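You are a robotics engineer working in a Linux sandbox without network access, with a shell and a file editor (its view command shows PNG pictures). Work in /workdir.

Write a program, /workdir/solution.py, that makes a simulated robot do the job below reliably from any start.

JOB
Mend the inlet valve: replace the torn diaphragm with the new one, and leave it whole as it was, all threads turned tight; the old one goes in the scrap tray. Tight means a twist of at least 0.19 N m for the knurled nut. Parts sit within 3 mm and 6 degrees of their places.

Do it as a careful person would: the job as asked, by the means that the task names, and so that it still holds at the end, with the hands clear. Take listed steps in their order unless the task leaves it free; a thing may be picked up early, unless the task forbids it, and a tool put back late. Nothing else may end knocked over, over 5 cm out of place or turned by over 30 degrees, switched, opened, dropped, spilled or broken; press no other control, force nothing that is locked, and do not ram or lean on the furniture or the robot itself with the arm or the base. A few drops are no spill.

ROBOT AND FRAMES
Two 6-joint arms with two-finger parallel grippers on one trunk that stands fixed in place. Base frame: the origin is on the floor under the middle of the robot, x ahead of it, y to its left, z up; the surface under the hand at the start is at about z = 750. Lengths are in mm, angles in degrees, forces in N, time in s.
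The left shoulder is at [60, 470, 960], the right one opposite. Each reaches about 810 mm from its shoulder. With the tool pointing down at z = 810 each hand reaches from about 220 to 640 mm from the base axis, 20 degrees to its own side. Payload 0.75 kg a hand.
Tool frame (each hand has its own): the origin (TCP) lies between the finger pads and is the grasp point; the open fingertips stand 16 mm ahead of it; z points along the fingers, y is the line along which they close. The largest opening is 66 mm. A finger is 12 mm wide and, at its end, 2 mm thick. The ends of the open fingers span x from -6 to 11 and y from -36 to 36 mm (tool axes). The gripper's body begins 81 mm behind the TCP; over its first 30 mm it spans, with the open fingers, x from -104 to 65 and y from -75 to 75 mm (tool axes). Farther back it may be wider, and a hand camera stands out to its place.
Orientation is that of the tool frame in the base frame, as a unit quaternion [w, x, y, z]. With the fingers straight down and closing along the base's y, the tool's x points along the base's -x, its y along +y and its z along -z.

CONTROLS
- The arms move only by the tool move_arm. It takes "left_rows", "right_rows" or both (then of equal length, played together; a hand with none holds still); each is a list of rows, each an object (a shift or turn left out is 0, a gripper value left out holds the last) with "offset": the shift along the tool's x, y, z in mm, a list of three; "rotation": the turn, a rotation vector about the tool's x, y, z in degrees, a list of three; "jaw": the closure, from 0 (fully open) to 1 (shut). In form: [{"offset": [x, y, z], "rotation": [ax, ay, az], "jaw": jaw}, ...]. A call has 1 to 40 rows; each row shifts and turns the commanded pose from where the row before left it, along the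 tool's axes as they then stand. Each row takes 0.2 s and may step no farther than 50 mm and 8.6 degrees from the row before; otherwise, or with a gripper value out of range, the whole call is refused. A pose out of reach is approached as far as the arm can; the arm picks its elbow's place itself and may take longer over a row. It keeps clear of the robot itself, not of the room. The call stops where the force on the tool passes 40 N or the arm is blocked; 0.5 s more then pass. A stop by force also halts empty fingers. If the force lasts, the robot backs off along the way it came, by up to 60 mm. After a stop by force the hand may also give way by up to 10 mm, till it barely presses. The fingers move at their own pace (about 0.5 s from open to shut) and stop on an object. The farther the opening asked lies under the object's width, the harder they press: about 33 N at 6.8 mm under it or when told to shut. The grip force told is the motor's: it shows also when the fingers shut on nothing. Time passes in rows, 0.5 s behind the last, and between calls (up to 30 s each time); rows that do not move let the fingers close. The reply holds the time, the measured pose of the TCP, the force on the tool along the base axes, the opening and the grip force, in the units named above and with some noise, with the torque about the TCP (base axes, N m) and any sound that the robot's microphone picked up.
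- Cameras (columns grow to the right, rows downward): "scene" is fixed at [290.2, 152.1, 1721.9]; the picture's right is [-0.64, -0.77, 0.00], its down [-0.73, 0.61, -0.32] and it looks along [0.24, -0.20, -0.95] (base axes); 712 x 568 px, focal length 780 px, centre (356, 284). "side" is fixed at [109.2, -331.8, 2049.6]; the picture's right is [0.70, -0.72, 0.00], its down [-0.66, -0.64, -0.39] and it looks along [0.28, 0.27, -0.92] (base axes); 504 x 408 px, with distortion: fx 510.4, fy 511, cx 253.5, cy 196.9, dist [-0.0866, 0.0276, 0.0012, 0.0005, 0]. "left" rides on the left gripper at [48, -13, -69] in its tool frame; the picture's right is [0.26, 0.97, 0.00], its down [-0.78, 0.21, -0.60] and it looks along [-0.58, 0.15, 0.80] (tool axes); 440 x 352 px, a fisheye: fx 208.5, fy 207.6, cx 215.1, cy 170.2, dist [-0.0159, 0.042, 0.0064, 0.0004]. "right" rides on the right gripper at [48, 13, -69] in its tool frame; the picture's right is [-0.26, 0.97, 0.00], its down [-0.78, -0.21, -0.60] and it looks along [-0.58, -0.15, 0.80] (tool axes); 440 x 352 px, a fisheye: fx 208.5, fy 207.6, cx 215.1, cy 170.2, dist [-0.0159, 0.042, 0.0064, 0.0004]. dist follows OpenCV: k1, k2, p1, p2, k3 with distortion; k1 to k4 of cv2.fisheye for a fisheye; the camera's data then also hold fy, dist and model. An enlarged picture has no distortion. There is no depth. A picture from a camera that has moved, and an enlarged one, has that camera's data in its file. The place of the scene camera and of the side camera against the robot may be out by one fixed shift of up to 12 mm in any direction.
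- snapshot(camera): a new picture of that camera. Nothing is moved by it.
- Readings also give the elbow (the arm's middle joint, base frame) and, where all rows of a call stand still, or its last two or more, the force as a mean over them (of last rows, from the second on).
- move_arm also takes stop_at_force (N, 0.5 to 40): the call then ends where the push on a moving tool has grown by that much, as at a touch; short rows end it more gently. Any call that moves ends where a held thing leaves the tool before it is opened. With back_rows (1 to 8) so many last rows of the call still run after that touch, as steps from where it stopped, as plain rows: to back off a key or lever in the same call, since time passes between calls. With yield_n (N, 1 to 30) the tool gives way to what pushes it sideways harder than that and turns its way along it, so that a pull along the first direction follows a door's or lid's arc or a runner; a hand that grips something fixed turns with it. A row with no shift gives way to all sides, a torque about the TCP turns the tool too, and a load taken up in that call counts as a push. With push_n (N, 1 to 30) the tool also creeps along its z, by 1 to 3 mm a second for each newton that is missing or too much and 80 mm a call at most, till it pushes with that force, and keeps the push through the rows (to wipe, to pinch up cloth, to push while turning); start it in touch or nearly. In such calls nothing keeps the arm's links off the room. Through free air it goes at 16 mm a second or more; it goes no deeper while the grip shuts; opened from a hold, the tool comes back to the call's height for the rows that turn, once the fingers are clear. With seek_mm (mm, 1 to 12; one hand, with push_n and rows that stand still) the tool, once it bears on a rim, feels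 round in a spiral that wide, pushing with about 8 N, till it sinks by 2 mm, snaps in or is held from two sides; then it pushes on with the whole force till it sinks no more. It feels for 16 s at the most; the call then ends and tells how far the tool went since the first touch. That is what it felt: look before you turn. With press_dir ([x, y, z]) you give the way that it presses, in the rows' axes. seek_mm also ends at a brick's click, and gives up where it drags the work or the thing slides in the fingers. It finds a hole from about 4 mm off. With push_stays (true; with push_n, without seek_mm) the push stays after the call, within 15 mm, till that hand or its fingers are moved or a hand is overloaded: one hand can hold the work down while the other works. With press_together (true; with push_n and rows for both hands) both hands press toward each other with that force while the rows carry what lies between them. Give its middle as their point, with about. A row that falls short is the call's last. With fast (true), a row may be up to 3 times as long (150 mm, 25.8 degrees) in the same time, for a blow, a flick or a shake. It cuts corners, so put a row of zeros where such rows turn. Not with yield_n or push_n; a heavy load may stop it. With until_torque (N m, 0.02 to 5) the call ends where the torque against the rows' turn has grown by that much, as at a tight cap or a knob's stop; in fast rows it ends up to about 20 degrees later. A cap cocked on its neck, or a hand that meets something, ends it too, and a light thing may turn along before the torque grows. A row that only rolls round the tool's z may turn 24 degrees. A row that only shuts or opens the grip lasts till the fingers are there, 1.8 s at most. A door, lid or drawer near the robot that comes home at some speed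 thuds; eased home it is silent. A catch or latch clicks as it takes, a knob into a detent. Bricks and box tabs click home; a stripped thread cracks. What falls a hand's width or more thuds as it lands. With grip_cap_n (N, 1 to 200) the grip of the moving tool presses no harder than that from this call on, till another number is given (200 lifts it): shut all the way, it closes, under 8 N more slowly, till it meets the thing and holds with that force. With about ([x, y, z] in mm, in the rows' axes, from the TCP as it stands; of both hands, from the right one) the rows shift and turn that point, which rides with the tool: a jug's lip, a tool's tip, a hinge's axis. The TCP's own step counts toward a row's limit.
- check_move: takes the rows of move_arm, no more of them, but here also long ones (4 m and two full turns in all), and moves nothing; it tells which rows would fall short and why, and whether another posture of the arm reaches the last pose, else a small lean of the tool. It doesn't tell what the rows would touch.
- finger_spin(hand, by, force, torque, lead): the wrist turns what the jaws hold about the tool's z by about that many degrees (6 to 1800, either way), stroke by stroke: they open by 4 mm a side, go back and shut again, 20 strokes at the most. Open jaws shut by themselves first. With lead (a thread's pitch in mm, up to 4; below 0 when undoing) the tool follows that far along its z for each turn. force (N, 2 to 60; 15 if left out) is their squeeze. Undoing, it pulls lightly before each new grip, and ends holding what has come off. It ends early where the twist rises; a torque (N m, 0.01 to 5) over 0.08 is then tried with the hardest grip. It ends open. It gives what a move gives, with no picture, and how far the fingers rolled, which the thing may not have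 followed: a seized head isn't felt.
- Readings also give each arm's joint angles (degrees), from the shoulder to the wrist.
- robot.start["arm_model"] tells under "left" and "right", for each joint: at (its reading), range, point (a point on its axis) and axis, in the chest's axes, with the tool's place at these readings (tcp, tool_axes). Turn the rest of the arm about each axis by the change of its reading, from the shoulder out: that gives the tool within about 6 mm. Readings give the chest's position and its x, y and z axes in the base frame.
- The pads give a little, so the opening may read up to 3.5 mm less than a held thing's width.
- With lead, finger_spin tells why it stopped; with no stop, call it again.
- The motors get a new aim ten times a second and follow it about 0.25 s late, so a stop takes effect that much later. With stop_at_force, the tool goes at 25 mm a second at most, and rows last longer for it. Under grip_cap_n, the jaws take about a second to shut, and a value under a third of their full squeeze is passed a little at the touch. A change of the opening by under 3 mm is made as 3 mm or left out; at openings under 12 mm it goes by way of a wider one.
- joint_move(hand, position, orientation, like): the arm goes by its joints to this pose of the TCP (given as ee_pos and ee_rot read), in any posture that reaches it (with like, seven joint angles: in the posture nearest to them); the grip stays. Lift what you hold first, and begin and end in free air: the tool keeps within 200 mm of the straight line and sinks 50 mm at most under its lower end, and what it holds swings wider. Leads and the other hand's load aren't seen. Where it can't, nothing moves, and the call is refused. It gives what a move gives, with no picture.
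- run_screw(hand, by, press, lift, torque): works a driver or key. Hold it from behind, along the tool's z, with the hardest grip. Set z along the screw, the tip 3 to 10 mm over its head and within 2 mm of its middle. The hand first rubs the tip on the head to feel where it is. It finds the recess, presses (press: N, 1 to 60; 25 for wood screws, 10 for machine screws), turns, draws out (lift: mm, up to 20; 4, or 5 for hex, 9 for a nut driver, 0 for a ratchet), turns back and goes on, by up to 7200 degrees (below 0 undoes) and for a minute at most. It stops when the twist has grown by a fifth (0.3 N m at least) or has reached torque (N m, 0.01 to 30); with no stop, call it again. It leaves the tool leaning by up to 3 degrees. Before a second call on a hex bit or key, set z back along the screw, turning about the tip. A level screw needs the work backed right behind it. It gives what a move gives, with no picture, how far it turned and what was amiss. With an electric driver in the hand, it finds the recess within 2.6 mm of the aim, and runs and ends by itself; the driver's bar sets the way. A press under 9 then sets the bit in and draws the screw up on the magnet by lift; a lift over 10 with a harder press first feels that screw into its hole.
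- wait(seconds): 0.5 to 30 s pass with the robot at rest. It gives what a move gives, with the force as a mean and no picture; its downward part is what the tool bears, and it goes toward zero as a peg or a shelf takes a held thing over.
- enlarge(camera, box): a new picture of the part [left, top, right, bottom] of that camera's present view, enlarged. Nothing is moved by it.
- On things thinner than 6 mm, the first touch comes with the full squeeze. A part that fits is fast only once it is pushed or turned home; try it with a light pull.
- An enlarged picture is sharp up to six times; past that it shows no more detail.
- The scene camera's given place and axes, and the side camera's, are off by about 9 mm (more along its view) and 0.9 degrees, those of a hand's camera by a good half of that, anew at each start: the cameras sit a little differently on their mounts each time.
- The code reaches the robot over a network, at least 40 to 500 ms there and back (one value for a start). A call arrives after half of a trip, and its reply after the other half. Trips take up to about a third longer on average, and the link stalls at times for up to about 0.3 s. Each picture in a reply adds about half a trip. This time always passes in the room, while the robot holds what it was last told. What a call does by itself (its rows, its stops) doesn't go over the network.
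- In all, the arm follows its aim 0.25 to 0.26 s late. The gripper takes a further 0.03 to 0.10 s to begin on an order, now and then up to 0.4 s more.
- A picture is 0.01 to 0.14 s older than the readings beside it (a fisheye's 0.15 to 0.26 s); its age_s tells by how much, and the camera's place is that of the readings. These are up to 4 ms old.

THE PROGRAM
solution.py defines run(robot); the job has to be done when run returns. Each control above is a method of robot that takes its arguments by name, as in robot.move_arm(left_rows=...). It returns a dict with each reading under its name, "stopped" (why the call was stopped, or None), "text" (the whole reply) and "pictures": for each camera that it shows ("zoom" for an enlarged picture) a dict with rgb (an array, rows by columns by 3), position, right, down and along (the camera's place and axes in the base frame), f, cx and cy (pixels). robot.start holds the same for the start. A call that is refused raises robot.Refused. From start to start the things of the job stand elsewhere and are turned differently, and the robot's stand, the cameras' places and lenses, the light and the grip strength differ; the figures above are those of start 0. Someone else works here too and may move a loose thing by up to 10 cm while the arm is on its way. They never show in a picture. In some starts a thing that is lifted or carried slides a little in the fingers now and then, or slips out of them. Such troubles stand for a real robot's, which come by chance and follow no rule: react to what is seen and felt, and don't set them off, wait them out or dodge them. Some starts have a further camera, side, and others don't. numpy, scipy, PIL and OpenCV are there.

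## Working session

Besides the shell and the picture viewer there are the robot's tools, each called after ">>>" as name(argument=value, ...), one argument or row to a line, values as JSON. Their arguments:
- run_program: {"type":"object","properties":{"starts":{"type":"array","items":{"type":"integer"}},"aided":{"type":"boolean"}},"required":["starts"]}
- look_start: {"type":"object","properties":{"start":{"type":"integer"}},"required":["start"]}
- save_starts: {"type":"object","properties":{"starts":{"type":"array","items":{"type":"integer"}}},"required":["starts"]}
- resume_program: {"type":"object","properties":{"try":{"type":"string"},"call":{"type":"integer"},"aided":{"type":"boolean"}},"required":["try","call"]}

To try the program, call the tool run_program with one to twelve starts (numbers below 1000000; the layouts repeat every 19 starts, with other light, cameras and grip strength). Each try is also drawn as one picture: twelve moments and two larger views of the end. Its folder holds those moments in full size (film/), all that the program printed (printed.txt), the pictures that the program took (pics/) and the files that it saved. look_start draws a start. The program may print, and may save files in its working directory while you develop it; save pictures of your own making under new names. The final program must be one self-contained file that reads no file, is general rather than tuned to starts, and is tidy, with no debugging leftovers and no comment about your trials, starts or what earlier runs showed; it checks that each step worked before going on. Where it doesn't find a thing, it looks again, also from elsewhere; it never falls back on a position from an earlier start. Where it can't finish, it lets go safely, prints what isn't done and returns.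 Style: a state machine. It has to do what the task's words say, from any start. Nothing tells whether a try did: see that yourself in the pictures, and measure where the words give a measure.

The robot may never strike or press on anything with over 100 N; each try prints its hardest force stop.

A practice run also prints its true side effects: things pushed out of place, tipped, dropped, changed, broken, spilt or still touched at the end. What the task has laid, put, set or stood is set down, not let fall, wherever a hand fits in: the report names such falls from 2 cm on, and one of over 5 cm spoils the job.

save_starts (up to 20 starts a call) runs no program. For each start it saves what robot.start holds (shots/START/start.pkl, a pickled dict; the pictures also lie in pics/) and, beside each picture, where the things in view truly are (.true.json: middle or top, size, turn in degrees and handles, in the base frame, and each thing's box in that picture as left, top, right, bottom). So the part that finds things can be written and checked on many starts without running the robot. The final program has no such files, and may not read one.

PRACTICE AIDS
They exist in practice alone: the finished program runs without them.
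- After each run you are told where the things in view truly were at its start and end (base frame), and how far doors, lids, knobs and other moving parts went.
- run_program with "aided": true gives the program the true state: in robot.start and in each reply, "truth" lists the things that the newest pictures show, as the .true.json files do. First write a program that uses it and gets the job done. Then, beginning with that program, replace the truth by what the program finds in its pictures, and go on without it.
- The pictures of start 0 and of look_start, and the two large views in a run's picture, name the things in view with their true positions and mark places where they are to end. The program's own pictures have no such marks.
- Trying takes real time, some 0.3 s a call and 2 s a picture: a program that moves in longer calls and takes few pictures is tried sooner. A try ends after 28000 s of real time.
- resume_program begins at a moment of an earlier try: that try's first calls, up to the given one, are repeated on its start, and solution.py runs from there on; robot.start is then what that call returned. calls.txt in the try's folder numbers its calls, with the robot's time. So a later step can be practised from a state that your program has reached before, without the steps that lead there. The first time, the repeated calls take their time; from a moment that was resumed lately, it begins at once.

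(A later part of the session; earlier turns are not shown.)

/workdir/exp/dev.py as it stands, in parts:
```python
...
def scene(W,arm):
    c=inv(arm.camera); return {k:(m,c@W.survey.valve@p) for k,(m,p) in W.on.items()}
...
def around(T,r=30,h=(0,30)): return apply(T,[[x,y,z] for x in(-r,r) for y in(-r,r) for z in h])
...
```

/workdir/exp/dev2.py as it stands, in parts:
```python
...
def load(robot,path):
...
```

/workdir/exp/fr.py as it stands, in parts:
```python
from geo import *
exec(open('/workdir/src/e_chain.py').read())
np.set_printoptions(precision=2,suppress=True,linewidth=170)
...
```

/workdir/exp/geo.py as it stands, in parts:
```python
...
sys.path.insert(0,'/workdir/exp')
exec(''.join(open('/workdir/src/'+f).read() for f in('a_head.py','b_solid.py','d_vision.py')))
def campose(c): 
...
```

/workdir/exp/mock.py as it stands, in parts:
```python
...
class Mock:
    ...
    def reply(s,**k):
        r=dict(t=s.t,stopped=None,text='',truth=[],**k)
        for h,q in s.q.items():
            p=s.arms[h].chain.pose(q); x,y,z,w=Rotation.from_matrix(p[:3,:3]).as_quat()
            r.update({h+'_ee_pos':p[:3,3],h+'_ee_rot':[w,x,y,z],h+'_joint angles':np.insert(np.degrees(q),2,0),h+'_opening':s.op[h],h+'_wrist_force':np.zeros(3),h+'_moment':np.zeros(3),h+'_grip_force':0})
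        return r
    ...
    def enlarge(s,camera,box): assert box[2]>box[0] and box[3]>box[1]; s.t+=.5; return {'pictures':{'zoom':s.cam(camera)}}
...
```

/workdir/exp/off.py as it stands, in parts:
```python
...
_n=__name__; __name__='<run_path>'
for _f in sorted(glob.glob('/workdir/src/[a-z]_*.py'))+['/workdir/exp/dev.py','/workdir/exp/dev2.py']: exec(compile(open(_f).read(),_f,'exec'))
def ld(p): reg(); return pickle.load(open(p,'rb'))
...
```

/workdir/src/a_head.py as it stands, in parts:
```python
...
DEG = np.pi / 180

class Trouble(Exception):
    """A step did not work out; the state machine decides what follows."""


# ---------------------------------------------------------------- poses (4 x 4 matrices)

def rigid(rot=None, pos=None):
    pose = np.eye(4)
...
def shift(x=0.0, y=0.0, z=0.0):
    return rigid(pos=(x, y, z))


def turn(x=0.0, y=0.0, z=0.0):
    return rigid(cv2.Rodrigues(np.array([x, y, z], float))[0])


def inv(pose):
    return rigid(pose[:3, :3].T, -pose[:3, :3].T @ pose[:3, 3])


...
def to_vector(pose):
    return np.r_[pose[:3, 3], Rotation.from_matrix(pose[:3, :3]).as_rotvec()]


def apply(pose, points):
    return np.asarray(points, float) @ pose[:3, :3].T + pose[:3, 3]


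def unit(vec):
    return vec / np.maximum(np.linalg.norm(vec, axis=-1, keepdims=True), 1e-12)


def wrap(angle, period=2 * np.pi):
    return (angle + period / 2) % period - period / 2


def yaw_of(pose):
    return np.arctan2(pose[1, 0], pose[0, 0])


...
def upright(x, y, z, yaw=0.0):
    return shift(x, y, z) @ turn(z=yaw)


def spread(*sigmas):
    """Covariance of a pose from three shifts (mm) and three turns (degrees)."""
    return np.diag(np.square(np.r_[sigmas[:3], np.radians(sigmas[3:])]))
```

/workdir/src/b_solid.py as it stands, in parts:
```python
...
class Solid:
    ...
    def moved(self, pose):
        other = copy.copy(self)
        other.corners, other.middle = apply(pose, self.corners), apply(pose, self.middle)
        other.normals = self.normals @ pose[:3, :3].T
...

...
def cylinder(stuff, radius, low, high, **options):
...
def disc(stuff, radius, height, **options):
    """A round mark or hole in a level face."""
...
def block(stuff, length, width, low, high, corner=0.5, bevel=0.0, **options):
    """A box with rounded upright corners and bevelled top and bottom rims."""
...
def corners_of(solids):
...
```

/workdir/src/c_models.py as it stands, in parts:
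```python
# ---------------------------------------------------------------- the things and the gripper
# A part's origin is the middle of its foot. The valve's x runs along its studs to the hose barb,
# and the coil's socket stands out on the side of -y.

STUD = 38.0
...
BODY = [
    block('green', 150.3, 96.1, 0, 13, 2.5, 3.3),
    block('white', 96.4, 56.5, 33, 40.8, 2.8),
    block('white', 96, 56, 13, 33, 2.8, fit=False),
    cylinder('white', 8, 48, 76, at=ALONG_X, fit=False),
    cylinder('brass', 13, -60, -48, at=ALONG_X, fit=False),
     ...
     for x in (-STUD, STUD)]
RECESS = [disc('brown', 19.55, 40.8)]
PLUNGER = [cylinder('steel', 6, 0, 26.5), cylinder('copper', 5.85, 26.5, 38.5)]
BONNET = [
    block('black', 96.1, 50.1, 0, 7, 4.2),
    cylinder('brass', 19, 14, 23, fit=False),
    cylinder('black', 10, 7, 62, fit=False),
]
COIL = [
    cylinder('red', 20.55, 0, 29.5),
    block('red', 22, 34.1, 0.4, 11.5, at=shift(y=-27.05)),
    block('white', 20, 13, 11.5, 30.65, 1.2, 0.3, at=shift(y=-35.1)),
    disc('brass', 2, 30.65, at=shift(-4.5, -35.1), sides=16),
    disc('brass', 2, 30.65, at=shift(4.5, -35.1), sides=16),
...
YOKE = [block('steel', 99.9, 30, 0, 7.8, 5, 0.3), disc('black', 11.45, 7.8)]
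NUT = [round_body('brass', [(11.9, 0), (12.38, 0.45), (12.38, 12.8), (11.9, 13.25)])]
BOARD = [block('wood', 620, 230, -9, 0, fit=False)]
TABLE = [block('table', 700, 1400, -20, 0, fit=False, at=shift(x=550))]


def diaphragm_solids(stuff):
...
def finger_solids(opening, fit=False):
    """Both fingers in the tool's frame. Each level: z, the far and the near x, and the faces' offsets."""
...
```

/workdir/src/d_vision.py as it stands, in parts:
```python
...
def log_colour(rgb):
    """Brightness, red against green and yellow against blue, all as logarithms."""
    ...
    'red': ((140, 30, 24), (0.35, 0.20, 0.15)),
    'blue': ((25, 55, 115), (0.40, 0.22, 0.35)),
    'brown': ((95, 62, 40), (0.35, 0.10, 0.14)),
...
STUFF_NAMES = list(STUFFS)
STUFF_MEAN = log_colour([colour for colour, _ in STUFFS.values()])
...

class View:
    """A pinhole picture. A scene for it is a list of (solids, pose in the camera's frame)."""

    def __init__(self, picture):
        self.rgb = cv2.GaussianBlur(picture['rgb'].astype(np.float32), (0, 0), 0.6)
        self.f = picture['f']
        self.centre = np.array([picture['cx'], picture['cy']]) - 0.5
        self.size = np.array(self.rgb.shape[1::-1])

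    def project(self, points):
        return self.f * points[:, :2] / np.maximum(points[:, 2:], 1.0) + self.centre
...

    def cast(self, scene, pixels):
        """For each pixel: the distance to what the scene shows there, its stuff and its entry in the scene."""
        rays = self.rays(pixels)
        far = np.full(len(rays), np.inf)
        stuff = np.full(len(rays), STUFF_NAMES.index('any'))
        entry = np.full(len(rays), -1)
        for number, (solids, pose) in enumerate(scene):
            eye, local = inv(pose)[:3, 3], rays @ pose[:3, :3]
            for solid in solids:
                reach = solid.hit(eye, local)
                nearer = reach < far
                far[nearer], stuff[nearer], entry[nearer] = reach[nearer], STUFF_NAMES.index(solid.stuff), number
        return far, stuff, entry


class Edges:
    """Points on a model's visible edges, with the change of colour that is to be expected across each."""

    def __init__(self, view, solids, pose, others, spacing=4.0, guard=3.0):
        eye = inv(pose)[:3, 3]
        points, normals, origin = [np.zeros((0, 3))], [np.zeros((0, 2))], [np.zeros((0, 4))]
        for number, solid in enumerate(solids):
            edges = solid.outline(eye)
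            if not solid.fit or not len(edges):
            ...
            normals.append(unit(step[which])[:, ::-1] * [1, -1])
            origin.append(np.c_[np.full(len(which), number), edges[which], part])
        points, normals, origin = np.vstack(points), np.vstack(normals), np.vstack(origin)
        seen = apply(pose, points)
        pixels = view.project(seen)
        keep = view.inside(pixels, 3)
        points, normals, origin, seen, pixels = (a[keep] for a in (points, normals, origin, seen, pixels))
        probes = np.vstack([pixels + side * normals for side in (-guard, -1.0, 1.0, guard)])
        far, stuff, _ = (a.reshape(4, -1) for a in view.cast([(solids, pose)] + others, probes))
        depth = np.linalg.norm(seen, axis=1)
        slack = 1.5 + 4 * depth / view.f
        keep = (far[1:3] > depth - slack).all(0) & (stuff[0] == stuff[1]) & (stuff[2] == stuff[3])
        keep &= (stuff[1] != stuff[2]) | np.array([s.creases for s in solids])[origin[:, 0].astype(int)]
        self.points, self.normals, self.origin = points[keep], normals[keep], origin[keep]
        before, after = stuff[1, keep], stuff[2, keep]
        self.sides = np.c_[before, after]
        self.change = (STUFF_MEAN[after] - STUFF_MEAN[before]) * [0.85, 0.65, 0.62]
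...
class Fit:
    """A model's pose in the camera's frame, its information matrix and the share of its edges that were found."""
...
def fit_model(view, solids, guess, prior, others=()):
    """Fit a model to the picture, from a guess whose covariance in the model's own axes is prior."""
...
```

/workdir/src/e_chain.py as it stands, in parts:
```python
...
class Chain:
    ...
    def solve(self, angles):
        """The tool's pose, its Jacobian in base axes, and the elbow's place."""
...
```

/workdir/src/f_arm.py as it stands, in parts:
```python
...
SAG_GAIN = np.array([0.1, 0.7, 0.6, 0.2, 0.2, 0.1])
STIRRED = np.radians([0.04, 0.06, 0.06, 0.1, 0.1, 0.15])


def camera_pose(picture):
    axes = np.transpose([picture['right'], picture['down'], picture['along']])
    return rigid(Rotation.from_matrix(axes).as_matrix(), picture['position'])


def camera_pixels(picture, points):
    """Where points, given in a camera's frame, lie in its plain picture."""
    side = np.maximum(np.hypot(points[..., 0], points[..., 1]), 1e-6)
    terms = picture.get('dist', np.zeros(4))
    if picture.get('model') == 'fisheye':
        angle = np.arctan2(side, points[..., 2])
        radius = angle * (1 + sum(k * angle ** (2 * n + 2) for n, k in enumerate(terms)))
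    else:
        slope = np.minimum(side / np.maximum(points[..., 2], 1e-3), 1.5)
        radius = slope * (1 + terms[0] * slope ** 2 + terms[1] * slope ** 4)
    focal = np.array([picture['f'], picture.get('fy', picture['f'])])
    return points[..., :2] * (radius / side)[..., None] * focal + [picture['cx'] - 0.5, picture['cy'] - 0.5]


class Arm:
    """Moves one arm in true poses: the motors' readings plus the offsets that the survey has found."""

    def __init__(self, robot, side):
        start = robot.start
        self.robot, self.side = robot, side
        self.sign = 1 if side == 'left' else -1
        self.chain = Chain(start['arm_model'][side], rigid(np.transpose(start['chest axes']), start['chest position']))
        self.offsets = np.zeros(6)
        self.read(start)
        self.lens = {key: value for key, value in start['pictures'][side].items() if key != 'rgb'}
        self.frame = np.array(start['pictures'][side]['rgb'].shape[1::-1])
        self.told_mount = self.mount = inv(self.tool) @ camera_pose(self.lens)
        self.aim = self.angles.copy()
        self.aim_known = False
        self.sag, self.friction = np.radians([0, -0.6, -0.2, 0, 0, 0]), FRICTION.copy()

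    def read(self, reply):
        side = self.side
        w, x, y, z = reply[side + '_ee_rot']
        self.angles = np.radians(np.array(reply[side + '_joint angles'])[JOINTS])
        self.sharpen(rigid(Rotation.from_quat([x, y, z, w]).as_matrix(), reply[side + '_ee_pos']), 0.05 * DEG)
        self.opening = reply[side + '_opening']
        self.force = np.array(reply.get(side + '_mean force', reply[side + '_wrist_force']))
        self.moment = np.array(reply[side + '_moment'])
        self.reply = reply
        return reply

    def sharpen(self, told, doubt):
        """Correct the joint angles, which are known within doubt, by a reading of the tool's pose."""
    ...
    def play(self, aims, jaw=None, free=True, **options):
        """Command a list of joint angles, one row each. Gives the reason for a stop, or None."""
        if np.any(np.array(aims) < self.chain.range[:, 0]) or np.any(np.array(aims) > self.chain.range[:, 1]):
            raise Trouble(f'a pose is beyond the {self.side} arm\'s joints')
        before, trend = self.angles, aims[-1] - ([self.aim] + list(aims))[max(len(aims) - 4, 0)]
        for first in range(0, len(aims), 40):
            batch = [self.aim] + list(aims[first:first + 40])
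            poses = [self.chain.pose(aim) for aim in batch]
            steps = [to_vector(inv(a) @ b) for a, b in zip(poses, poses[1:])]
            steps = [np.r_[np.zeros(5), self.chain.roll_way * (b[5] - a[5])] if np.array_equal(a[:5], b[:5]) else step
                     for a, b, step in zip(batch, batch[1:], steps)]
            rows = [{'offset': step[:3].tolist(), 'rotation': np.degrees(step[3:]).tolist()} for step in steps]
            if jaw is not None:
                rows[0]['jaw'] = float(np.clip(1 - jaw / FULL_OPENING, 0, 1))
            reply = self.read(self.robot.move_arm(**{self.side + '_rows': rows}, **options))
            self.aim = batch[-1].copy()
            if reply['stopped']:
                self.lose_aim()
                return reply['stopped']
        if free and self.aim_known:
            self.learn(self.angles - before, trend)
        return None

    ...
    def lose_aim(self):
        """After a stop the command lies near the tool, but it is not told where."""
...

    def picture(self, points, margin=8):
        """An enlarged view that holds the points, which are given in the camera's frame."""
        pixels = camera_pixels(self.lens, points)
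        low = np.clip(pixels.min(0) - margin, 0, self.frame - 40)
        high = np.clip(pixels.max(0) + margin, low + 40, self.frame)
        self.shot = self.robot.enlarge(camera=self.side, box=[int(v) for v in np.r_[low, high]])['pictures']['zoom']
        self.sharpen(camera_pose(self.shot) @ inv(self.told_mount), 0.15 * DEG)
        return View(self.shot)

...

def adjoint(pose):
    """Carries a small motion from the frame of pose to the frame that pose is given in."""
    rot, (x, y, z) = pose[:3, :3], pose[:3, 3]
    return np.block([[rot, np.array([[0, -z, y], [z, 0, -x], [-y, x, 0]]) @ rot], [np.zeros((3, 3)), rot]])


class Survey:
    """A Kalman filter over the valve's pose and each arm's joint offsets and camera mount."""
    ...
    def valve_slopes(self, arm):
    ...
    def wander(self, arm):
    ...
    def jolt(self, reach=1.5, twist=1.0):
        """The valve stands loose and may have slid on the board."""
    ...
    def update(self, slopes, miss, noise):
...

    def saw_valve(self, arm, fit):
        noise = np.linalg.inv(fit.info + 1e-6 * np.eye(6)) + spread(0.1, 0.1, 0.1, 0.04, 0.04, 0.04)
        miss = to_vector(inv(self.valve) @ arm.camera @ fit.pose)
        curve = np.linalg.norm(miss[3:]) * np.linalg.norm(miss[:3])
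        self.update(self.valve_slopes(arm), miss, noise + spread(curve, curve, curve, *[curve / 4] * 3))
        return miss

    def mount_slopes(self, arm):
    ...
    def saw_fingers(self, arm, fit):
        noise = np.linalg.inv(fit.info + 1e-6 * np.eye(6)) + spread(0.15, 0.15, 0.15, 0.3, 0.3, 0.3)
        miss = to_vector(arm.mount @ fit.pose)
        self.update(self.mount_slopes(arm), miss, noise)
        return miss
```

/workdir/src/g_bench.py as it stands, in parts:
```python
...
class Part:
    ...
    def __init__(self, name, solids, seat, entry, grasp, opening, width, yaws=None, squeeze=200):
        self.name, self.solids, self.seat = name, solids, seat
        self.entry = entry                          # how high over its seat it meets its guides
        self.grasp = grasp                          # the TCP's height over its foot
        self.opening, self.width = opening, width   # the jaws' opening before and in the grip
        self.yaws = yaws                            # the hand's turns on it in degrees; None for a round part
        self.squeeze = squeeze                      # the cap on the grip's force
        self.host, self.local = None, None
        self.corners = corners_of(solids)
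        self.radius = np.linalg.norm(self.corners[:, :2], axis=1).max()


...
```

View /tmp/o.png

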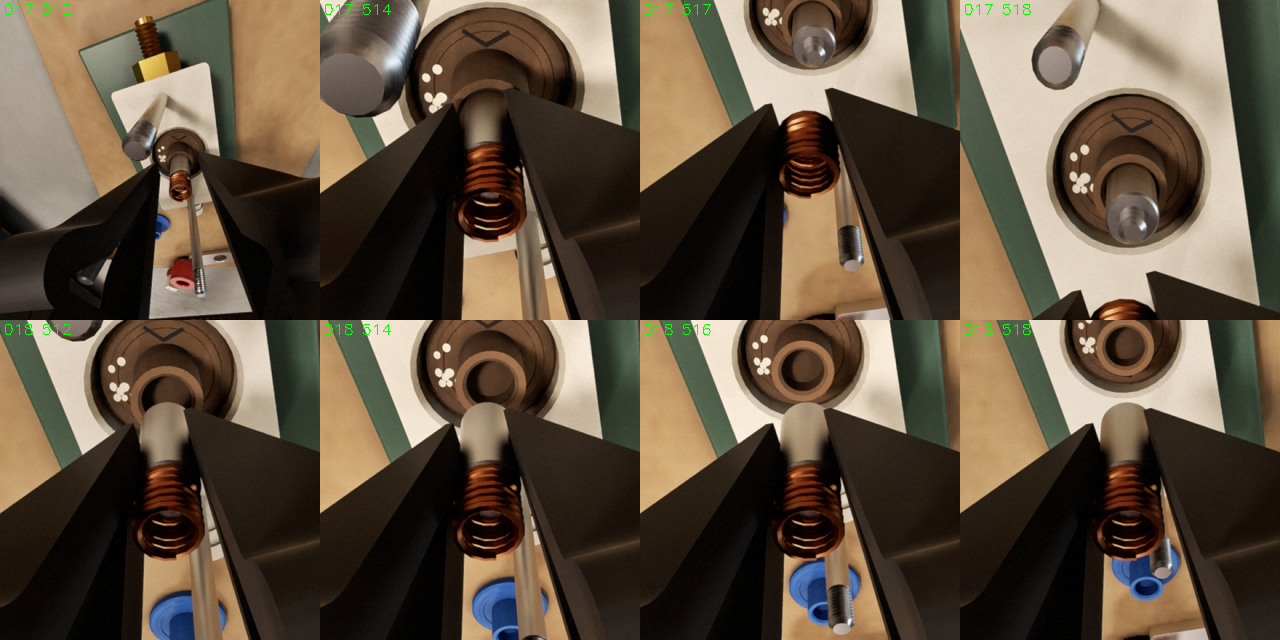

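```bash
cd /workdir && cp -r src old_src_ctx3 && cp -r exp old_exp_ctx3 && python3 - <<'E'
import re,os
os.chdir('/workdir/src')
s=open('a_head.py').read()
s=s.replace('''class Trouble(Exception):
    """A step did not work out; the state machine decides what follows."""
''','''class Trouble(Exception):
    """A step did not work out. part is the thing, if any, that has to be looked for before the next try."""

    def __init__(self, message, part=None):
        super().__init__(message)
        self.part = part
''')
s=s.replace('''def spread(''','''def levelled(pose):
    return upright(*pose[:3, 3], yaw_of(pose))


def apart(first, second):
    """The level distance between points."""
    return np.linalg.norm(np.asarray(first)[..., :2] - np.asarray(second)[..., :2], axis=-1)


def spread(''')
open('a_head.py','w').write(s)

s=open('c_models.py').read()
s=s.replace("RECESS = [disc('brown', 19.55, 40.8)]\n","")
s=s.replace("PLUNGER = [cylinder('steel', 6, 0, 26.5), cylinder('copper', 5.85, 26.5, 38.5)]","PLUNGER = [cylinder('steel', 6, 0, 26.5)]\nSPRING = [cylinder('copper', 5.85, 0, 12)]")
s=s.replace("""BOARD = [block('wood', 620, 230, -9, 0, fit=False)]
TABLE = [block('table', 700, 1400, -20, 0, fit=False, at=shift(x=550))]
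""","""TRAY_HALF = np.array([55.0, 42.5])
TRAY = [block('tray', 104, 79, 0, 4, 5)]
TRAY += [block('tray', 108, 3, 4, 22, at=shift(y=side * 41)) for side in (-1, 1)]
TRAY += [block('tray', 3, 83, 4, 22, at=shift(x=side * 53.5)) for side in (-1, 1)]
BOARD_HALF = np.array([310.0, 115.0])
BOARD_THICKNESS = 9.0
BOARD = [block('wood', *2 * BOARD_HALF, -BOARD_THICKNESS, 0)]
TABLE_TOP = 750.0
TABLE = [block('table', 700, 1400, -20, 0, at=shift(x=550))]
""")
s=s.replace("# A part's origin is the middle of its foot.","# A part's origin is the middle of its foot, the board's that of its top.").replace(" The valve's x runs along its studs to the hose barb,\n# and the coil's","\n# The valve's x runs along its studs to the hose barb, and the coil's")
open('c_models.py','w').write(s)

s=open('d_vision.py').read()
s=s.replace("    'blue': (","    'tray': ((200, 60, 45), (0.35, 0.20, 0.15)),\n    'blue': (")
a=s.index("    def cast(self, scene, pixels):"); b=s.index("class Edges:")
s=s[:a].rstrip()+"\n\n\n"+s[b:]
s=s.replace('''class View:
    """A pinhole picture. A scene for it is a list of (solids, pose in the camera's frame)."""
''','''def cast(scene, rays):
    """How far unit rays from the origin go in a scene, a list of (solids, pose), and what stuff they meet."""
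    far = np.full(len(rays), np.inf)
    stuff = np.full(len(rays), STUFF_NAMES.index('any'))
    for solids, pose in scene:
        eye, local = inv(pose)[:3, 3], rays @ pose[:3, :3]
        for solid in solids:
            reach = solid.hit(eye, local)
            nearer = reach < far
            far[nearer], stuff[nearer] = reach[nearer], STUFF_NAMES.index(solid.stuff)
    return far, stuff


class View:
    """A pinhole picture."""
''')
s=s.replace("far, stuff, _ = (a.reshape(4, -1) for a in view.cast([(solids, pose)] + others, probes))","far, stuff = (a.reshape(4, -1) for a in cast([(solids, pose)] + others, view.rays(probes)))")
open('d_vision.py','w').write(s)
os.rename('e_chain.py','f_chain.py')
E
cat > src/e_eyes.py <<'E'


# ---------------------------------------------------------------- cameras, and searching their pictures

TONE_SCALE = np.float32([0.45, 0.14, 0.2])
EDGE_WEIGHT = 3.0


def camera_pose(picture):
    axes = np.transpose([picture['right'], picture['down'], picture['along']])
    return rigid(Rotation.from_matrix(axes).as_matrix(), picture['position'])


def camera_pixels(picture, points):
    """Where points, given in a camera's frame, lie in its plain picture."""
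    side = np.maximum(np.hypot(points[..., 0], points[..., 1]), 1e-6)
    terms = picture.get('dist', np.zeros(4))
    if picture.get('model') == 'fisheye':
        angle = np.arctan2(side, points[..., 2])
        radius = angle * (1 + sum(k * angle ** (2 * n + 2) for n, k in enumerate(terms)))
    else:
        slope = np.minimum(side / np.maximum(points[..., 2], 1e-3), 1.5)
        radius = slope * (1 + terms[0] * slope ** 2 + terms[1] * slope ** 4)
    focal = np.array([picture['f'], picture.get('fy', picture['f'])])
    return points[..., :2] * (radius / side)[..., None] * focal + [picture['cx'] - 0.5, picture['cy'] - 0.5]


def template(solids, pose, eye, pitch):
    """Points on and just round a model, and the features that they show on wood and on the bare table."""
    corners = apply(pose, corners_of(solids))
    middle = corners.mean(0)
    rim = int(np.linalg.norm(corners - middle, axis=1).max() / pitch) + 5
    right = unit(np.cross(middle - eye, [0.8, 0.6, 0.0]))
    down = unit(np.cross(middle - eye, right))
    line = np.arange(-rim, rim + 1) * pitch
    rays = unit(middle - eye + line[:, None, None] * right + line[None, :, None] * down)
    far, stuff = (a.reshape(rays.shape[:2]) for a in cast([(solids, shift(*-eye) @ pose)], rays.reshape(-1, 3)))
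    hit = np.isfinite(far)
    depth = np.where(hit, far, cv2.erode(np.minimum(far, 1e6), np.ones((7, 7))))
    edge = cv2.morphologyEx(np.uint8(stuff), cv2.MORPH_GRADIENT, np.ones((3, 3))) > 0
    chosen = np.random.default_rng(0).permutation(np.argwhere(depth < 1e6))[:260]
    chosen = tuple(chosen.T)
    features = [np.c_[STUFF_MEAN[np.where(hit, stuff, STUFF_NAMES.index(ground))[chosen]] / TONE_SCALE,
                      0.8 * EDGE_WEIGHT * edge[chosen]] for ground in ('wood', 'table')]
    return eye + rays[chosen] * depth[chosen][:, None], np.float32(features).transpose(1, 2, 0)


class Snapshot:
    """A camera's whole picture, in which things are looked up by their places in the room."""

    def __init__(self, picture, camera):
        self.picture, self.camera = picture, camera

    def features(self, blur):
        """Each pixel's tone, and how much of an edge lies near it."""
        tone = log_colour(cv2.GaussianBlur(np.float32(self.picture['rgb']), (0, 0), blur)) / TONE_SCALE
        step = np.sum(np.square(cv2.morphologyEx(tone, cv2.MORPH_GRADIENT, np.ones((2 * int(blur + 1) + 1,) * 2))), axis=2)
        return np.dstack([tone, EDGE_WEIGHT * step / (step + 0.5)])

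    def layer(self, image, xs, ys, height):
        """What an image of this picture's size holds on a level grid; zero out of view."""
        grid = np.dstack(np.broadcast_arrays(xs[:, None], ys[None], height))
        pixels = np.float32(camera_pixels(self.picture, apply(inv(self.camera), grid)))
        return cv2.remap(image, pixels[..., 0], pixels[..., 1], cv2.INTER_LINEAR)

    def likeness(self, solids, around, reach, yaws, pitch):
        """How much the picture looks like the model, for each turn and each level shift from the pose around."""
        eye, origin = self.camera[:3, 3], around[:3, 3]
        features = self.features(max(0.4 * pitch * self.picture['f'] / np.linalg.norm(origin - eye), 0.6))
        templates = [template(solids, around @ turn(z=yaw), eye, pitch) for yaw in yaws]
        cells = [np.rint((points - origin) / pitch).astype(int) for points, _ in templates]
        steps, rim = int(reach / pitch), np.abs(np.vstack(cells)[:, :2]).max()
        line = np.arange(-steps - rim, steps + rim + 1) * pitch
        layers = {level: self.layer(features, origin[0] + line, origin[1] + line, origin[2] + level * pitch)
                  for level in np.unique(np.vstack(cells)[:, 2])}
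        energies = {level: np.sum(np.square(layer), axis=2) for level, layer in layers.items()}
        scores = []
        for places, (_, wanted) in zip(cells, templates):
            wanted = wanted - wanted.mean(0)
            total = energy = agreement = 0
            for (row, column, level), weights in zip(places, wanted):
                window = np.s_[rim + row:rim + row + 2 * steps + 1, rim + column:rim + column + 2 * steps + 1]
                seen = np.ascontiguousarray(layers[level][window])
                total, energy = total + seen, energy + energies[level][window]
                agreement = agreement + seen.reshape(-1, 4) @ weights
            variance = energy.ravel() - np.sum(np.square(total), axis=2).ravel() / len(places)
            score = 2 * agreement / (variance[:, None] + np.sum(np.square(wanted), axis=(0, 1)))
            scores.append(score.max(1).reshape(energy.shape))
        return np.array(scores)

    def likely_poses(self, solids, around, reach, yaws, count=4):
        """The poses near around, and on its level, at which the picture looks most like the model."""
        size = np.linalg.norm(corners_of(solids)[:, :2], axis=1).max()
        pitch = float(np.clip(size / 13, 2.5, 8))
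        yaws = np.array(yaws)
        scores = self.likeness(solids, around, reach, yaws, pitch)
        line = (np.arange(scores.shape[1]) - scores.shape[1] // 2) * pitch
        best = scores.max()
        for _ in range(count):
            which, row, column = np.unravel_index(np.argmax(scores), scores.shape)
            if scores[which, row, column] < max(0.15, 0.55 * best):
                return
            yield shift(line[row], line[column]) @ around @ turn(z=yaws[which])
            near = np.hypot(line[:, None] - line[row], line[None] - line[column]) < min(size, 40)
            scores[near & (np.abs(wrap(yaws - yaws[which])) < 50 * DEG)[:, None, None]] = -1


class Eye:
    """A camera that stays where it is."""

    def __init__(self, robot, name):
        picture = robot.start['pictures'][name]
        self.robot, self.name = robot, name
        self.lens = {key: value for key, value in picture.items() if key != 'rgb'}
        self.frame = np.array(picture['rgb'].shape[1::-1])
        self.view = None

    @property
    def camera(self):
        return camera_pose(self.lens)

    def own_parts(self):
        """What the camera sees of its bearer, as entries of a scene."""
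        return []

    def note_pose(self, picture):
        """A fixed camera learns nothing from the pose that a picture tells."""

    def snapshot(self):
        picture = self.robot.snapshot(camera=self.name)['pictures'][self.name]
        self.note_pose(picture)
        return Snapshot(picture, self.camera)

    def zoom(self, points, margin=8):
        """Take a new, enlarged view that holds some points of the room."""
        pixels = camera_pixels(self.lens, apply(inv(self.camera), points))
        low = np.clip(pixels.min(0) - margin, 0, self.frame - 40)
        high = np.clip(pixels.max(0) + margin, low + 40, self.frame)
        picture = self.robot.enlarge(camera=self.name, box=[int(v) for v in np.r_[low, high]])['pictures']['zoom']
        self.note_pose(picture)
        self.view = View(picture)
E
python3 - <<'E'
import os
os.chdir('/workdir/src')
s=open('f_arm.py').read(); os.remove('f_arm.py')
a=s.index("def camera_pose"); b=s.index("class Arm:")
s=s[:a]+s[b:]
c=s.index("def adjoint"); survey=s[c:]; s=s[:c].rstrip()+"\n"
s=s.replace("class Arm:","class Arm(Eye):").replace("self.side","self.name")
s=s.replace('''        start = robot.start
        self.robot, self.name = robot, side
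''','''        super().__init__(robot, side)
        start = robot.start
''')
s=s.replace('''        self.lens = {key: value for key, value in start['pictures'][side].items() if key != 'rgb'}
        self.frame = np.array(start['pictures'][side]['rgb'].shape[1::-1])
''','')
s=s.replace("        self.reply = reply\n","")
a=s.index("    def picture(self")
s=s[:a]+'''    def shove(self, force, lever, twist):
        """Push with a force (N) that acts at lever from the TCP, and turn by twist about the upright."""
        slopes = self.chain.solve(self.angles + self.offsets)[1]
        way = np.linalg.solve(slopes, np.r_[unit(force[:2]), np.zeros(4)])
        bend = slopes.T @ np.r_[force, 0, 0, np.cross(lever, force)[2]] / STIFFNESS
        end = self.angles + self.sag + np.clip(way / (0.05 * DEG), -1, 1) * self.friction + bend
        end += np.linalg.solve(slopes, np.r_[np.zeros(5), twist])
        return self.play(self.line(end, 6.0, 2.0), free=False)

    def note_pose(self, picture):
        self.sharpen(camera_pose(picture) @ inv(self.told_mount), 0.15 * DEG)

    def own_parts(self):
        return [(finger_solids(max(self.opening, 0.0)), inv(self.mount))]
'''
s=s.replace("STIRRED = np.radians([0.04, 0.06, 0.06, 0.1, 0.1, 0.15])\n","STIRRED = np.radians([0.04, 0.06, 0.06, 0.1, 0.1, 0.15])\nSTIFFNESS = np.array([1250, 6000, 4200, 1300, 3000, 170]) / DEG   # N mm for a radian\n")
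s=s.replace('''            if reply['stopped']:
                self.lose_aim()
                return reply['stopped']''','''            if reply['stopped']:
                self.lose_aim()
                return reply['stopped']''')
open('g_arm.py','w').write(s)
survey="\n\n# ---------------------------------------------------------------- calibration\n\n"+survey
survey=survey.replace('''    def saw_valve(self, arm, fit):
        noise = np.linalg.inv(fit.info + 1e-6 * np.eye(6)) + spread(0.1, 0.1, 0.1, 0.04, 0.04, 0.04)
        miss = to_vector(inv(self.valve) @ arm.camera @ fit.pose)
        curve = np.linalg.norm(miss[3:]) * np.linalg.norm(miss[:3])
        self.update(self.valve_slopes(arm), miss, noise + spread(curve, curve, curve, *[curve / 4] * 3))
        return miss
''','''    def slide_valve(self, pose, reach, twist):
        """The valve has been slid over the board to about this pose."""
        slid = inv(self.valve) @ pose
        self.valve = self.valve @ upright(*slid[:2, 3], 0, yaw_of(slid))
        self.jolt(reach, twist)

    def saw_valve(self, arm, fit):
        noise = np.linalg.inv(fit.info + 1e-6 * np.eye(6)) + spread(0.1, 0.1, 0.1, 0.04, 0.04, 0.04)
        miss = to_vector(inv(self.valve) @ arm.camera @ fit.pose)
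        doubt = self.doubt(self.valve_slopes(arm)) + noise + spread(0.5, 0.5, 0.5, 0.3, 0.3, 0.3)
        if np.any(np.square(miss / 4)[[0, 1, 5]] > np.diag(doubt)[[0, 1, 5]]):
            self.slide_valve(arm.camera @ fit.pose, np.hypot(*miss[:2]) + 2, abs(miss[5]) / DEG + 1)
            miss = to_vector(inv(self.valve) @ arm.camera @ fit.pose)
        curve = np.linalg.norm(miss[3:]) * np.linalg.norm(miss[:3])
        self.update(self.valve_slopes(arm), miss, noise + spread(curve, curve, curve, *[curve / 4] * 3))
''')
survey=survey.replace('''        miss = to_vector(arm.mount @ fit.pose)
        self.update(self.mount_slopes(arm), miss, noise)
        return miss
''','''        self.update(self.mount_slopes(arm), to_vector(arm.mount @ fit.pose), noise)
''')
open('h_survey.py','w').write(survey)
os.remove('g_bench.py'); os.remove('h_hand.py')
E
cat > src/i_bench.py <<'E'


# ---------------------------------------------------------------- what lies where

class Part:
    """A loose thing. It rides on its host (the survey's valve, an arm's camera, another part or None) at local."""

    def __init__(self, name, solids, seat=None, entry=0.0, grasp=0.0, opening=0, width=0.0, yaws=None, squeeze=200):
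        self.name, self.solids = name, solids
        self.seat = seat                            # its pose on what it belongs on
        self.entry = entry                          # how high over its seat it meets its guides
        self.grasp = grasp                          # the TCP's height over its foot
        self.opening, self.width = opening, width   # the jaws' opening before and in the grip
        self.yaws = yaws                            # the hand's turns on it in degrees; None for a round part
        self.squeeze = squeeze                      # the cap on the grip's force
        self.host, self.local = None, None
        self.radius = np.linalg.norm(corners_of(solids)[:, :2], axis=1).max()


class Bench:
    """The valve, its parts and the things round it, and the looks that keep their poses up to date."""

    def __init__(self, survey):
        self.survey = survey
        self.board = Part('board', BOARD, yaws=(0, 180))
        self.tray = Part('scrap tray', TRAY, yaws=(0, 180))
        self.nuts = [Part('knurled nut', NUT, shift(x, 0, 102.3), 11.7, 20.2, 38, 23.8) for x in (-STUD, STUD)]
        self.yoke = Part('yoke', YOKE, shift(z=94.5), 19.5, 17.8, 46, 28.8, (0, 180))
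        self.coil = Part('coil', COIL, shift(z=65), 39, 31, 54, 40, (45, 135))
        self.bonnet = Part('bonnet', BONNET, shift(z=42), 72, 53, 36, 19, (0, 180))
        self.spring = Part('spring', SPRING, shift(z=26.5), 7, 18, 26, 10.9)
        self.plunger = Part('plunger', PLUNGER, shift(z=13.6), 8, 27, 26, 10.4)
        self.old, self.new = (Part(name, diaphragm_solids(stuff), shift(z=30.4), 10.4, 28, 30, 16, squeeze=16)
                              for name, stuff in (('torn diaphragm', 'brown'), ('new diaphragm', 'blue')))
        self.upper = self.nuts + [self.yoke, self.coil, self.bonnet]
        for part, host in [(part, survey) for part in self.upper + [self.old]] + [(self.plunger, self.old), (self.spring, self.plunger)]:
            part.host, part.local = host, part.seat
        self.parts = self.upper + [self.spring, self.plunger, self.old, self.new, self.tray, self.board]

    @property
    def level(self):
        """The height of the board's top."""
        return self.survey.valve[2, 3]

    def frame(self, host):
        if host is None:
            return np.eye(4)
        if isinstance(host, Part):
            return self.pose(host)
        return host.camera if isinstance(host, Arm) else host.valve

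    def pose(self, part):
        return self.frame(part.host) @ part.local

    def hand_over(self, part, host, pose=None):
        part.host, part.local = host, inv(self.frame(host)) @ (self.pose(part) if pose is None else pose)

    def held_by(self, arm):
        return next((part for part in self.parts if part.host is arm), None)

    def bearer(self, host):
        """What bears a pile of parts in the end: the survey's valve, an arm or None."""
        return self.bearer(host.host) if isinstance(host, Part) else host

    def lying(self):
        """The known things that lie about on the board and the table."""
        return [part for part in self.parts[:-1] if part.host is None and part.local is not None]

    def floor(self, place):
        """The height of the board or the table at a place."""
        inside = np.all(np.abs(apply(inv(self.board.local), np.r_[place[:2], self.level])[:2]) < BOARD_HALF)
        return self.level - (0 if inside else BOARD_THICKNESS)

    def body(self):
        """The bare valve. While the bonnet is off, its recess shows the colour of the diaphragm in it."""
        inside = [part for part in (self.old, self.new) if part.host is self.survey and self.bonnet.host is not self.survey]
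        return BODY + [disc(part.solids[0].stuff, 19.55, 40.8) for part in inside]

    def model(self, thing):
        """The solids of a part or of the valve with what rides on it, and the list of all that they stand for."""
        if thing is self.survey:
            solids, riders = self.body(), [part for part in self.upper if part.host is thing]
        else:
            solids, riders = thing.solids, [part for part in self.parts if part.host is thing and thing is not self.tray]
        members = [thing]
        for rider in riders:
            more, within = self.model(rider)
            solids, members = solids + [solid.moved(rider.local) for solid in more], members + within
        return solids, members

    def scenery(self, eye, without):
        """All but some things, as a camera is to see them."""
        valve = self.survey.valve
        things = [(TABLE, shift(z=TABLE_TOP if valve is None else self.level - BOARD_THICKNESS))]
        if valve is not None:
            things += [(part.solids, self.pose(part)) for part in self.parts if part.local is not None and part not in without]
            things += [] if self.survey in without else [(self.body(), valve)]
        return eye.own_parts() + [(solids, inv(eye.camera) @ pose) for solids, pose in things]

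    def fit(self, eye, thing, pose, doubt, new_view=True):
        """Fit a thing's model, from a pose with the covariance doubt, to an enlarged view."""
        solids, members = self.model(thing)
        in_camera = inv(eye.camera) @ pose
        if new_view:
            sway = 2.5 * np.sqrt(doubt[0, 0]) * eye.lens['f'] / np.linalg.norm(in_camera[:3, 3])
            eye.zoom(apply(pose, corners_of(solids)), 8 + min(sway, 30))
        others = self.scenery(eye, members)
        if thing is self.survey and self.board.local is None:
            others.append((BOARD, in_camera))
        guess = in_camera if self.bearer(thing) is eye else inv(eye.camera) @ pose
        fit = fit_model(eye.view, solids, guess, doubt, others)
        for _ in range(2):
            if fit.share > 0.85 or doubt[0, 0] < 16:
                break
            fit = max(fit, fit_model(eye.view, solids, fit.pose, doubt / 4, others), key=lambda f: f.share)
        return fit

    def see_valve(self, arm):
        """Fit the valve to a new picture. Tells whether it was found."""
        survey = self.survey
        survey.wander(arm)
        doubt = 1.5 * survey.doubt(survey.valve_slopes(arm)) + spread(0.7, 0.7, 0.7, 0.3, 0.3, 0.3)
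        fit = self.fit(arm, survey, survey.valve, doubt)
        if fit.share < 0.7:
            fit = max(fit, self.fit(arm, survey, survey.valve, doubt + spread(6, 6, 0, 0, 0, 5), False), key=lambda f: f.share)
        if fit.share > 0.6 and fit.count > 40:
            survey.saw_valve(arm, fit)
            return True
        return False

    def see_part(self, eye, part, doubt, least=0.42, new_view=True):
        """Fit a part to a picture; doubt is the covariance of its present pose. Tells whether it was found."""
        fit = self.fit(eye, part, self.pose(part), doubt, new_view)
        if fit.share > least and fit.count > 25:
            self.hand_over(part, part.host, eye.camera @ fit.pose)
            return True
        return False

    def see_fingers(self, arm):
        """Tie the camera's mount to the fingers that it sees."""
        arm.zoom(apply(arm.tool, [[x, y * (arm.opening / 2 + 8), z] for x in (-15, 20) for y in (-1, 1) for z in (22, -15)]))
        doubt = 1.5 * self.survey.doubt(self.survey.mount_slopes(arm)) + spread(0.5, 0.5, 0.5, 0.2, 0.2, 0.2)
        fit = fit_model(arm.view, finger_solids(arm.opening, fit=True), inv(arm.mount), doubt, self.scenery(arm, [])[1:])
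        if fit.share > 0.6:
            self.survey.saw_fingers(arm, fit)

    def search(self, eye, thing, around, reach, swing, snapshot=None):
        """Search a camera's whole picture for a thing, within reach (mm) and swing (degrees) of the pose around."""
        solids, members = self.model(thing)
        size = np.linalg.norm(corners_of(solids)[:, :2], axis=1).max()
        step = float(np.clip(900 / size, 3, 15))
        yaws = np.arange(-(swing // step), swing // step + 1) * step * DEG
        taken = [part for part in self.lying() if part not in members and self.board is not thing is not self.survey]
        best = Fit(np.eye(4))
        for pose in (snapshot or eye.snapshot()).likely_poses(solids, around, reach, yaws):
            if any(apart(pose[:3, 3], part.local[:3, 3]) < 0.6 * min(part.radius, 40) for part in taken):
                continue
            lean = 0.5 if thing is self.board else 2.5 if thing in (self.survey, self.tray) else 6
            fit = self.fit(eye, thing, pose, spread(5 + size / 60, 5 + size / 60, 4, lean, lean, 0.6 * step if swing else 0.1))
            best = fit if fit.share > best.share and fit.count > 25 else best
            if best.share > 0.82:
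                break
        return best if best.share > (0.6 if thing is self.survey else 0.5) else None

    def find(self, eye, part, around, reach, swing=60, snapshot=None):
        """Search for a part that lies on the board or the table. Tells whether it was found."""
        height = self.level if part in (self.board, self.tray) else self.level - BOARD_THICKNESS / 2
        fit = self.search(eye, part, upright(*around[:2, 3], height, yaw_of(around)), reach, swing if part.yaws else 0, snapshot)
        if fit:
            self.hand_over(part, None, eye.camera @ fit.pose)
        return fit is not None
E
cat > /tmp/t.py <<'E'
import glob,os,pickle,json,time,sys
os.environ['OMP_NUM_THREADS']='1'
for f in sorted(glob.glob('/workdir/src/[a-i]_*.py')): exec(compile(open(f).read(),f,'exec'))
def truth(k):
    T={}
    for f in glob.glob(f'/workdir/shots/{k}/pics/*.true.json'):
        for t in json.load(open(f))['things']: T[t['name']]=t
    return T
B=Bench(Survey([])); 
for k in range(int(sys.argv[1]),19,2):
    S=pickle.load(open(f'/workdir/shots/{k}/start.pkl','rb')); T=truth(k); out=[]
    for cam,thing,nm,reach,yaws in (('scene',B.survey,'inlet valve body',300,np.arange(0,360,10)),('side',B.survey,'inlet valve body',300,np.arange(0,360,10)),('right',B.board,'inlet valve parts board',280,np.arange(-180,0,3)),('left',B.tray,'scrap tray',330,np.arange(-180,0,12)),('right',B.new,'new diaphragm',330,[0]),('scene',B.new,'new diaphragm',330,[0])):
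        p=S['pictures'][cam]; t0=time.time(); sol=B.model(thing)[0]
        P=list(Snapshot(p,camera_pose(p)).likely_poses(sol,upright(480,-50,759),reach,np.radians(yaws)))
        t=T[nm]; out.append(' '.join('%.0f/%.0f'%(apart(q[:3,3],t['centre']),wrap(yaw_of(q)-t['yaw']*DEG,2*np.pi if thing is B.survey else np.pi)/DEG if len(yaws)>1 else 0) for q in P[:2])+' (%.1fs)'%(time.time()-t0))
    print(k,' | '.join(out),flush=True)
E
(python3 /tmp/t.py 0 > /tmp/t0.txt & python3 /tmp/t.py 1 > /tmp/t1.txt; wait; cat /tmp/t0.txt /tmp/t1.txt | sort -n)
```

```text
0 18/0 18/-180 (0.6s) | 16/0 16/-180 (0.5s) | 50/5 15/5 (0.6s) | 6/-7 13/65 (0.3s) | 31/0 271/0 (0.2s) | 21/0 (0.2s)
1 11/-4 11/176 (0.6s) | 15/-4 21/176 (0.5s) | 54/2 246/-76 (0.6s) | 1/2 10/-82 (0.3s) | 18/0 (0.2s) | 13/0 (0.2s)
2 10/4 10/-166 (0.5s) | 12/4 12/-176 (0.5s) | 79/-2 31/-2 (0.7s) | 13/-8 44/76 (0.4s) | 23/0 (0.2s) | 12/0 (0.3s)
3 50/-2 40/178 (0.5s) | 9/178 9/8 (0.5s) | 28/-6 238/-87 (0.7s) | 14/3 21/-69 (0.4s) | 12/0 (0.2s) | 181/0 195/0 (0.3s)
4 28/-1 28/179 (0.6s) | 5/-1 5/179 (0.6s) | 311/-56 278/-59 (0.6s) | 25/-8 24/52 (0.5s) | 21/0 (0.2s) | 25/0 123/0 (0.3s)
5 13/-3 13/177 (0.7s) | 9/7 9/177 (0.5s) | 219/-80 252/-86 (0.6s) | 5/1 21/85 (0.4s) | 15/0 (0.2s) | 19/0 213/0 (0.3s)
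6 14/3 14/-177 (0.6s) | 3/3 3/-177 (0.6s) | 226/-87 258/-87 (0.7s) | 26/0 23/60 (0.4s) | 21/0 215/0 (0.2s) | 13/0 208/0 (0.2s)
7 11/1 11/-179 (0.6s) | 5/-179 11/1 (0.6s) | 279/81 332/84 (0.7s) | 20/-3 14/-87 (0.4s) | 17/0 315/0 (0.2s) | 9/0 193/0 (0.3s)
8 13/-2 15/178 (0.6s) | 21/-2 26/-172 (0.5s) | 24/-6 237/87 (0.7s) | 7/-6 7/-78 (0.4s) | 3/0 85/0 (0.3s) | 6/0 26/0 (0.3s)
9 26/5 21/175 (0.6s) | 18/-5 18/-175 (0.5s) | 31/-3 269/-84 (0.7s) | 5/0 6/60 (0.4s) | 18/0 (0.2s) | 26/0 (0.3s)
10 8/-4 2/176 (0.6s) | 11/-174 11/6 (0.5s) | 10/-1 33/8 (0.7s) | 1/-4 12/-64 (0.4s) | 8/0 (0.2s) | 240/0 247/0 (0.3s)
11 6/2 6/-178 (0.6s) | 20/2 20/-178 (0.5s) | 243/-60 23/-6 (0.7s) | 13/3 10/87 (0.4s) | 14/0 (0.2s) | 5/0 (0.2s)
12 20/2 20/-178 (0.6s) | 19/2 19/-178 (0.7s) | 236/89 43/-1 (0.8s) | 26/-1 26/-85 (0.4s) | 15/0 (0.2s) | 22/0 (0.2s)
13 41/-4 36/-174 (0.6s) | 13/-4 13/176 (0.5s) | 43/0 219/-75 (0.6s) | 6/-6 17/54 (0.4s) | 211/0 189/0 (0.2s) | 32/0 (0.3s)
14 28/-2 28/178 (0.5s) | 16/8 22/178 (0.5s) | 244/12 57/12 (0.6s) | 26/6 25/-78 (0.4s) | 49/0 (0.2s) | 42/0 129/0 (0.2s)
15 33/-2 27/178 (0.5s) | 3/-2 3/178 (0.5s) | 320/-88 261/89 (1.0s) | 13/-4 13/56 (0.4s) | 10/0 (0.2s) | 39/0 149/0 (0.3s)
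16 43/-4 43/-174 (0.5s) | 16/-4 23/176 (0.5s) | 245/-88 37/2 (0.7s) | 9/5 9/77 (0.4s) | 27/0 (0.2s) | 49/0 (0.2s)
17 10/4 10/-176 (0.6s) | 7/4 7/-176 (0.5s) | 236/-90 281/87 (0.7s) | 22/0 22/12 (0.4s) | 8/0 (0.2s) | 9/0 (0.2s)
18 19/2 19/-178 (0.5s) | 19/2 19/-178 (0.5s) | 287/84 19/0 (0.7s) | 17/-6 28/-90 (0.4s) | 12/0 (0.2s) | 26/0 (0.3s)
```

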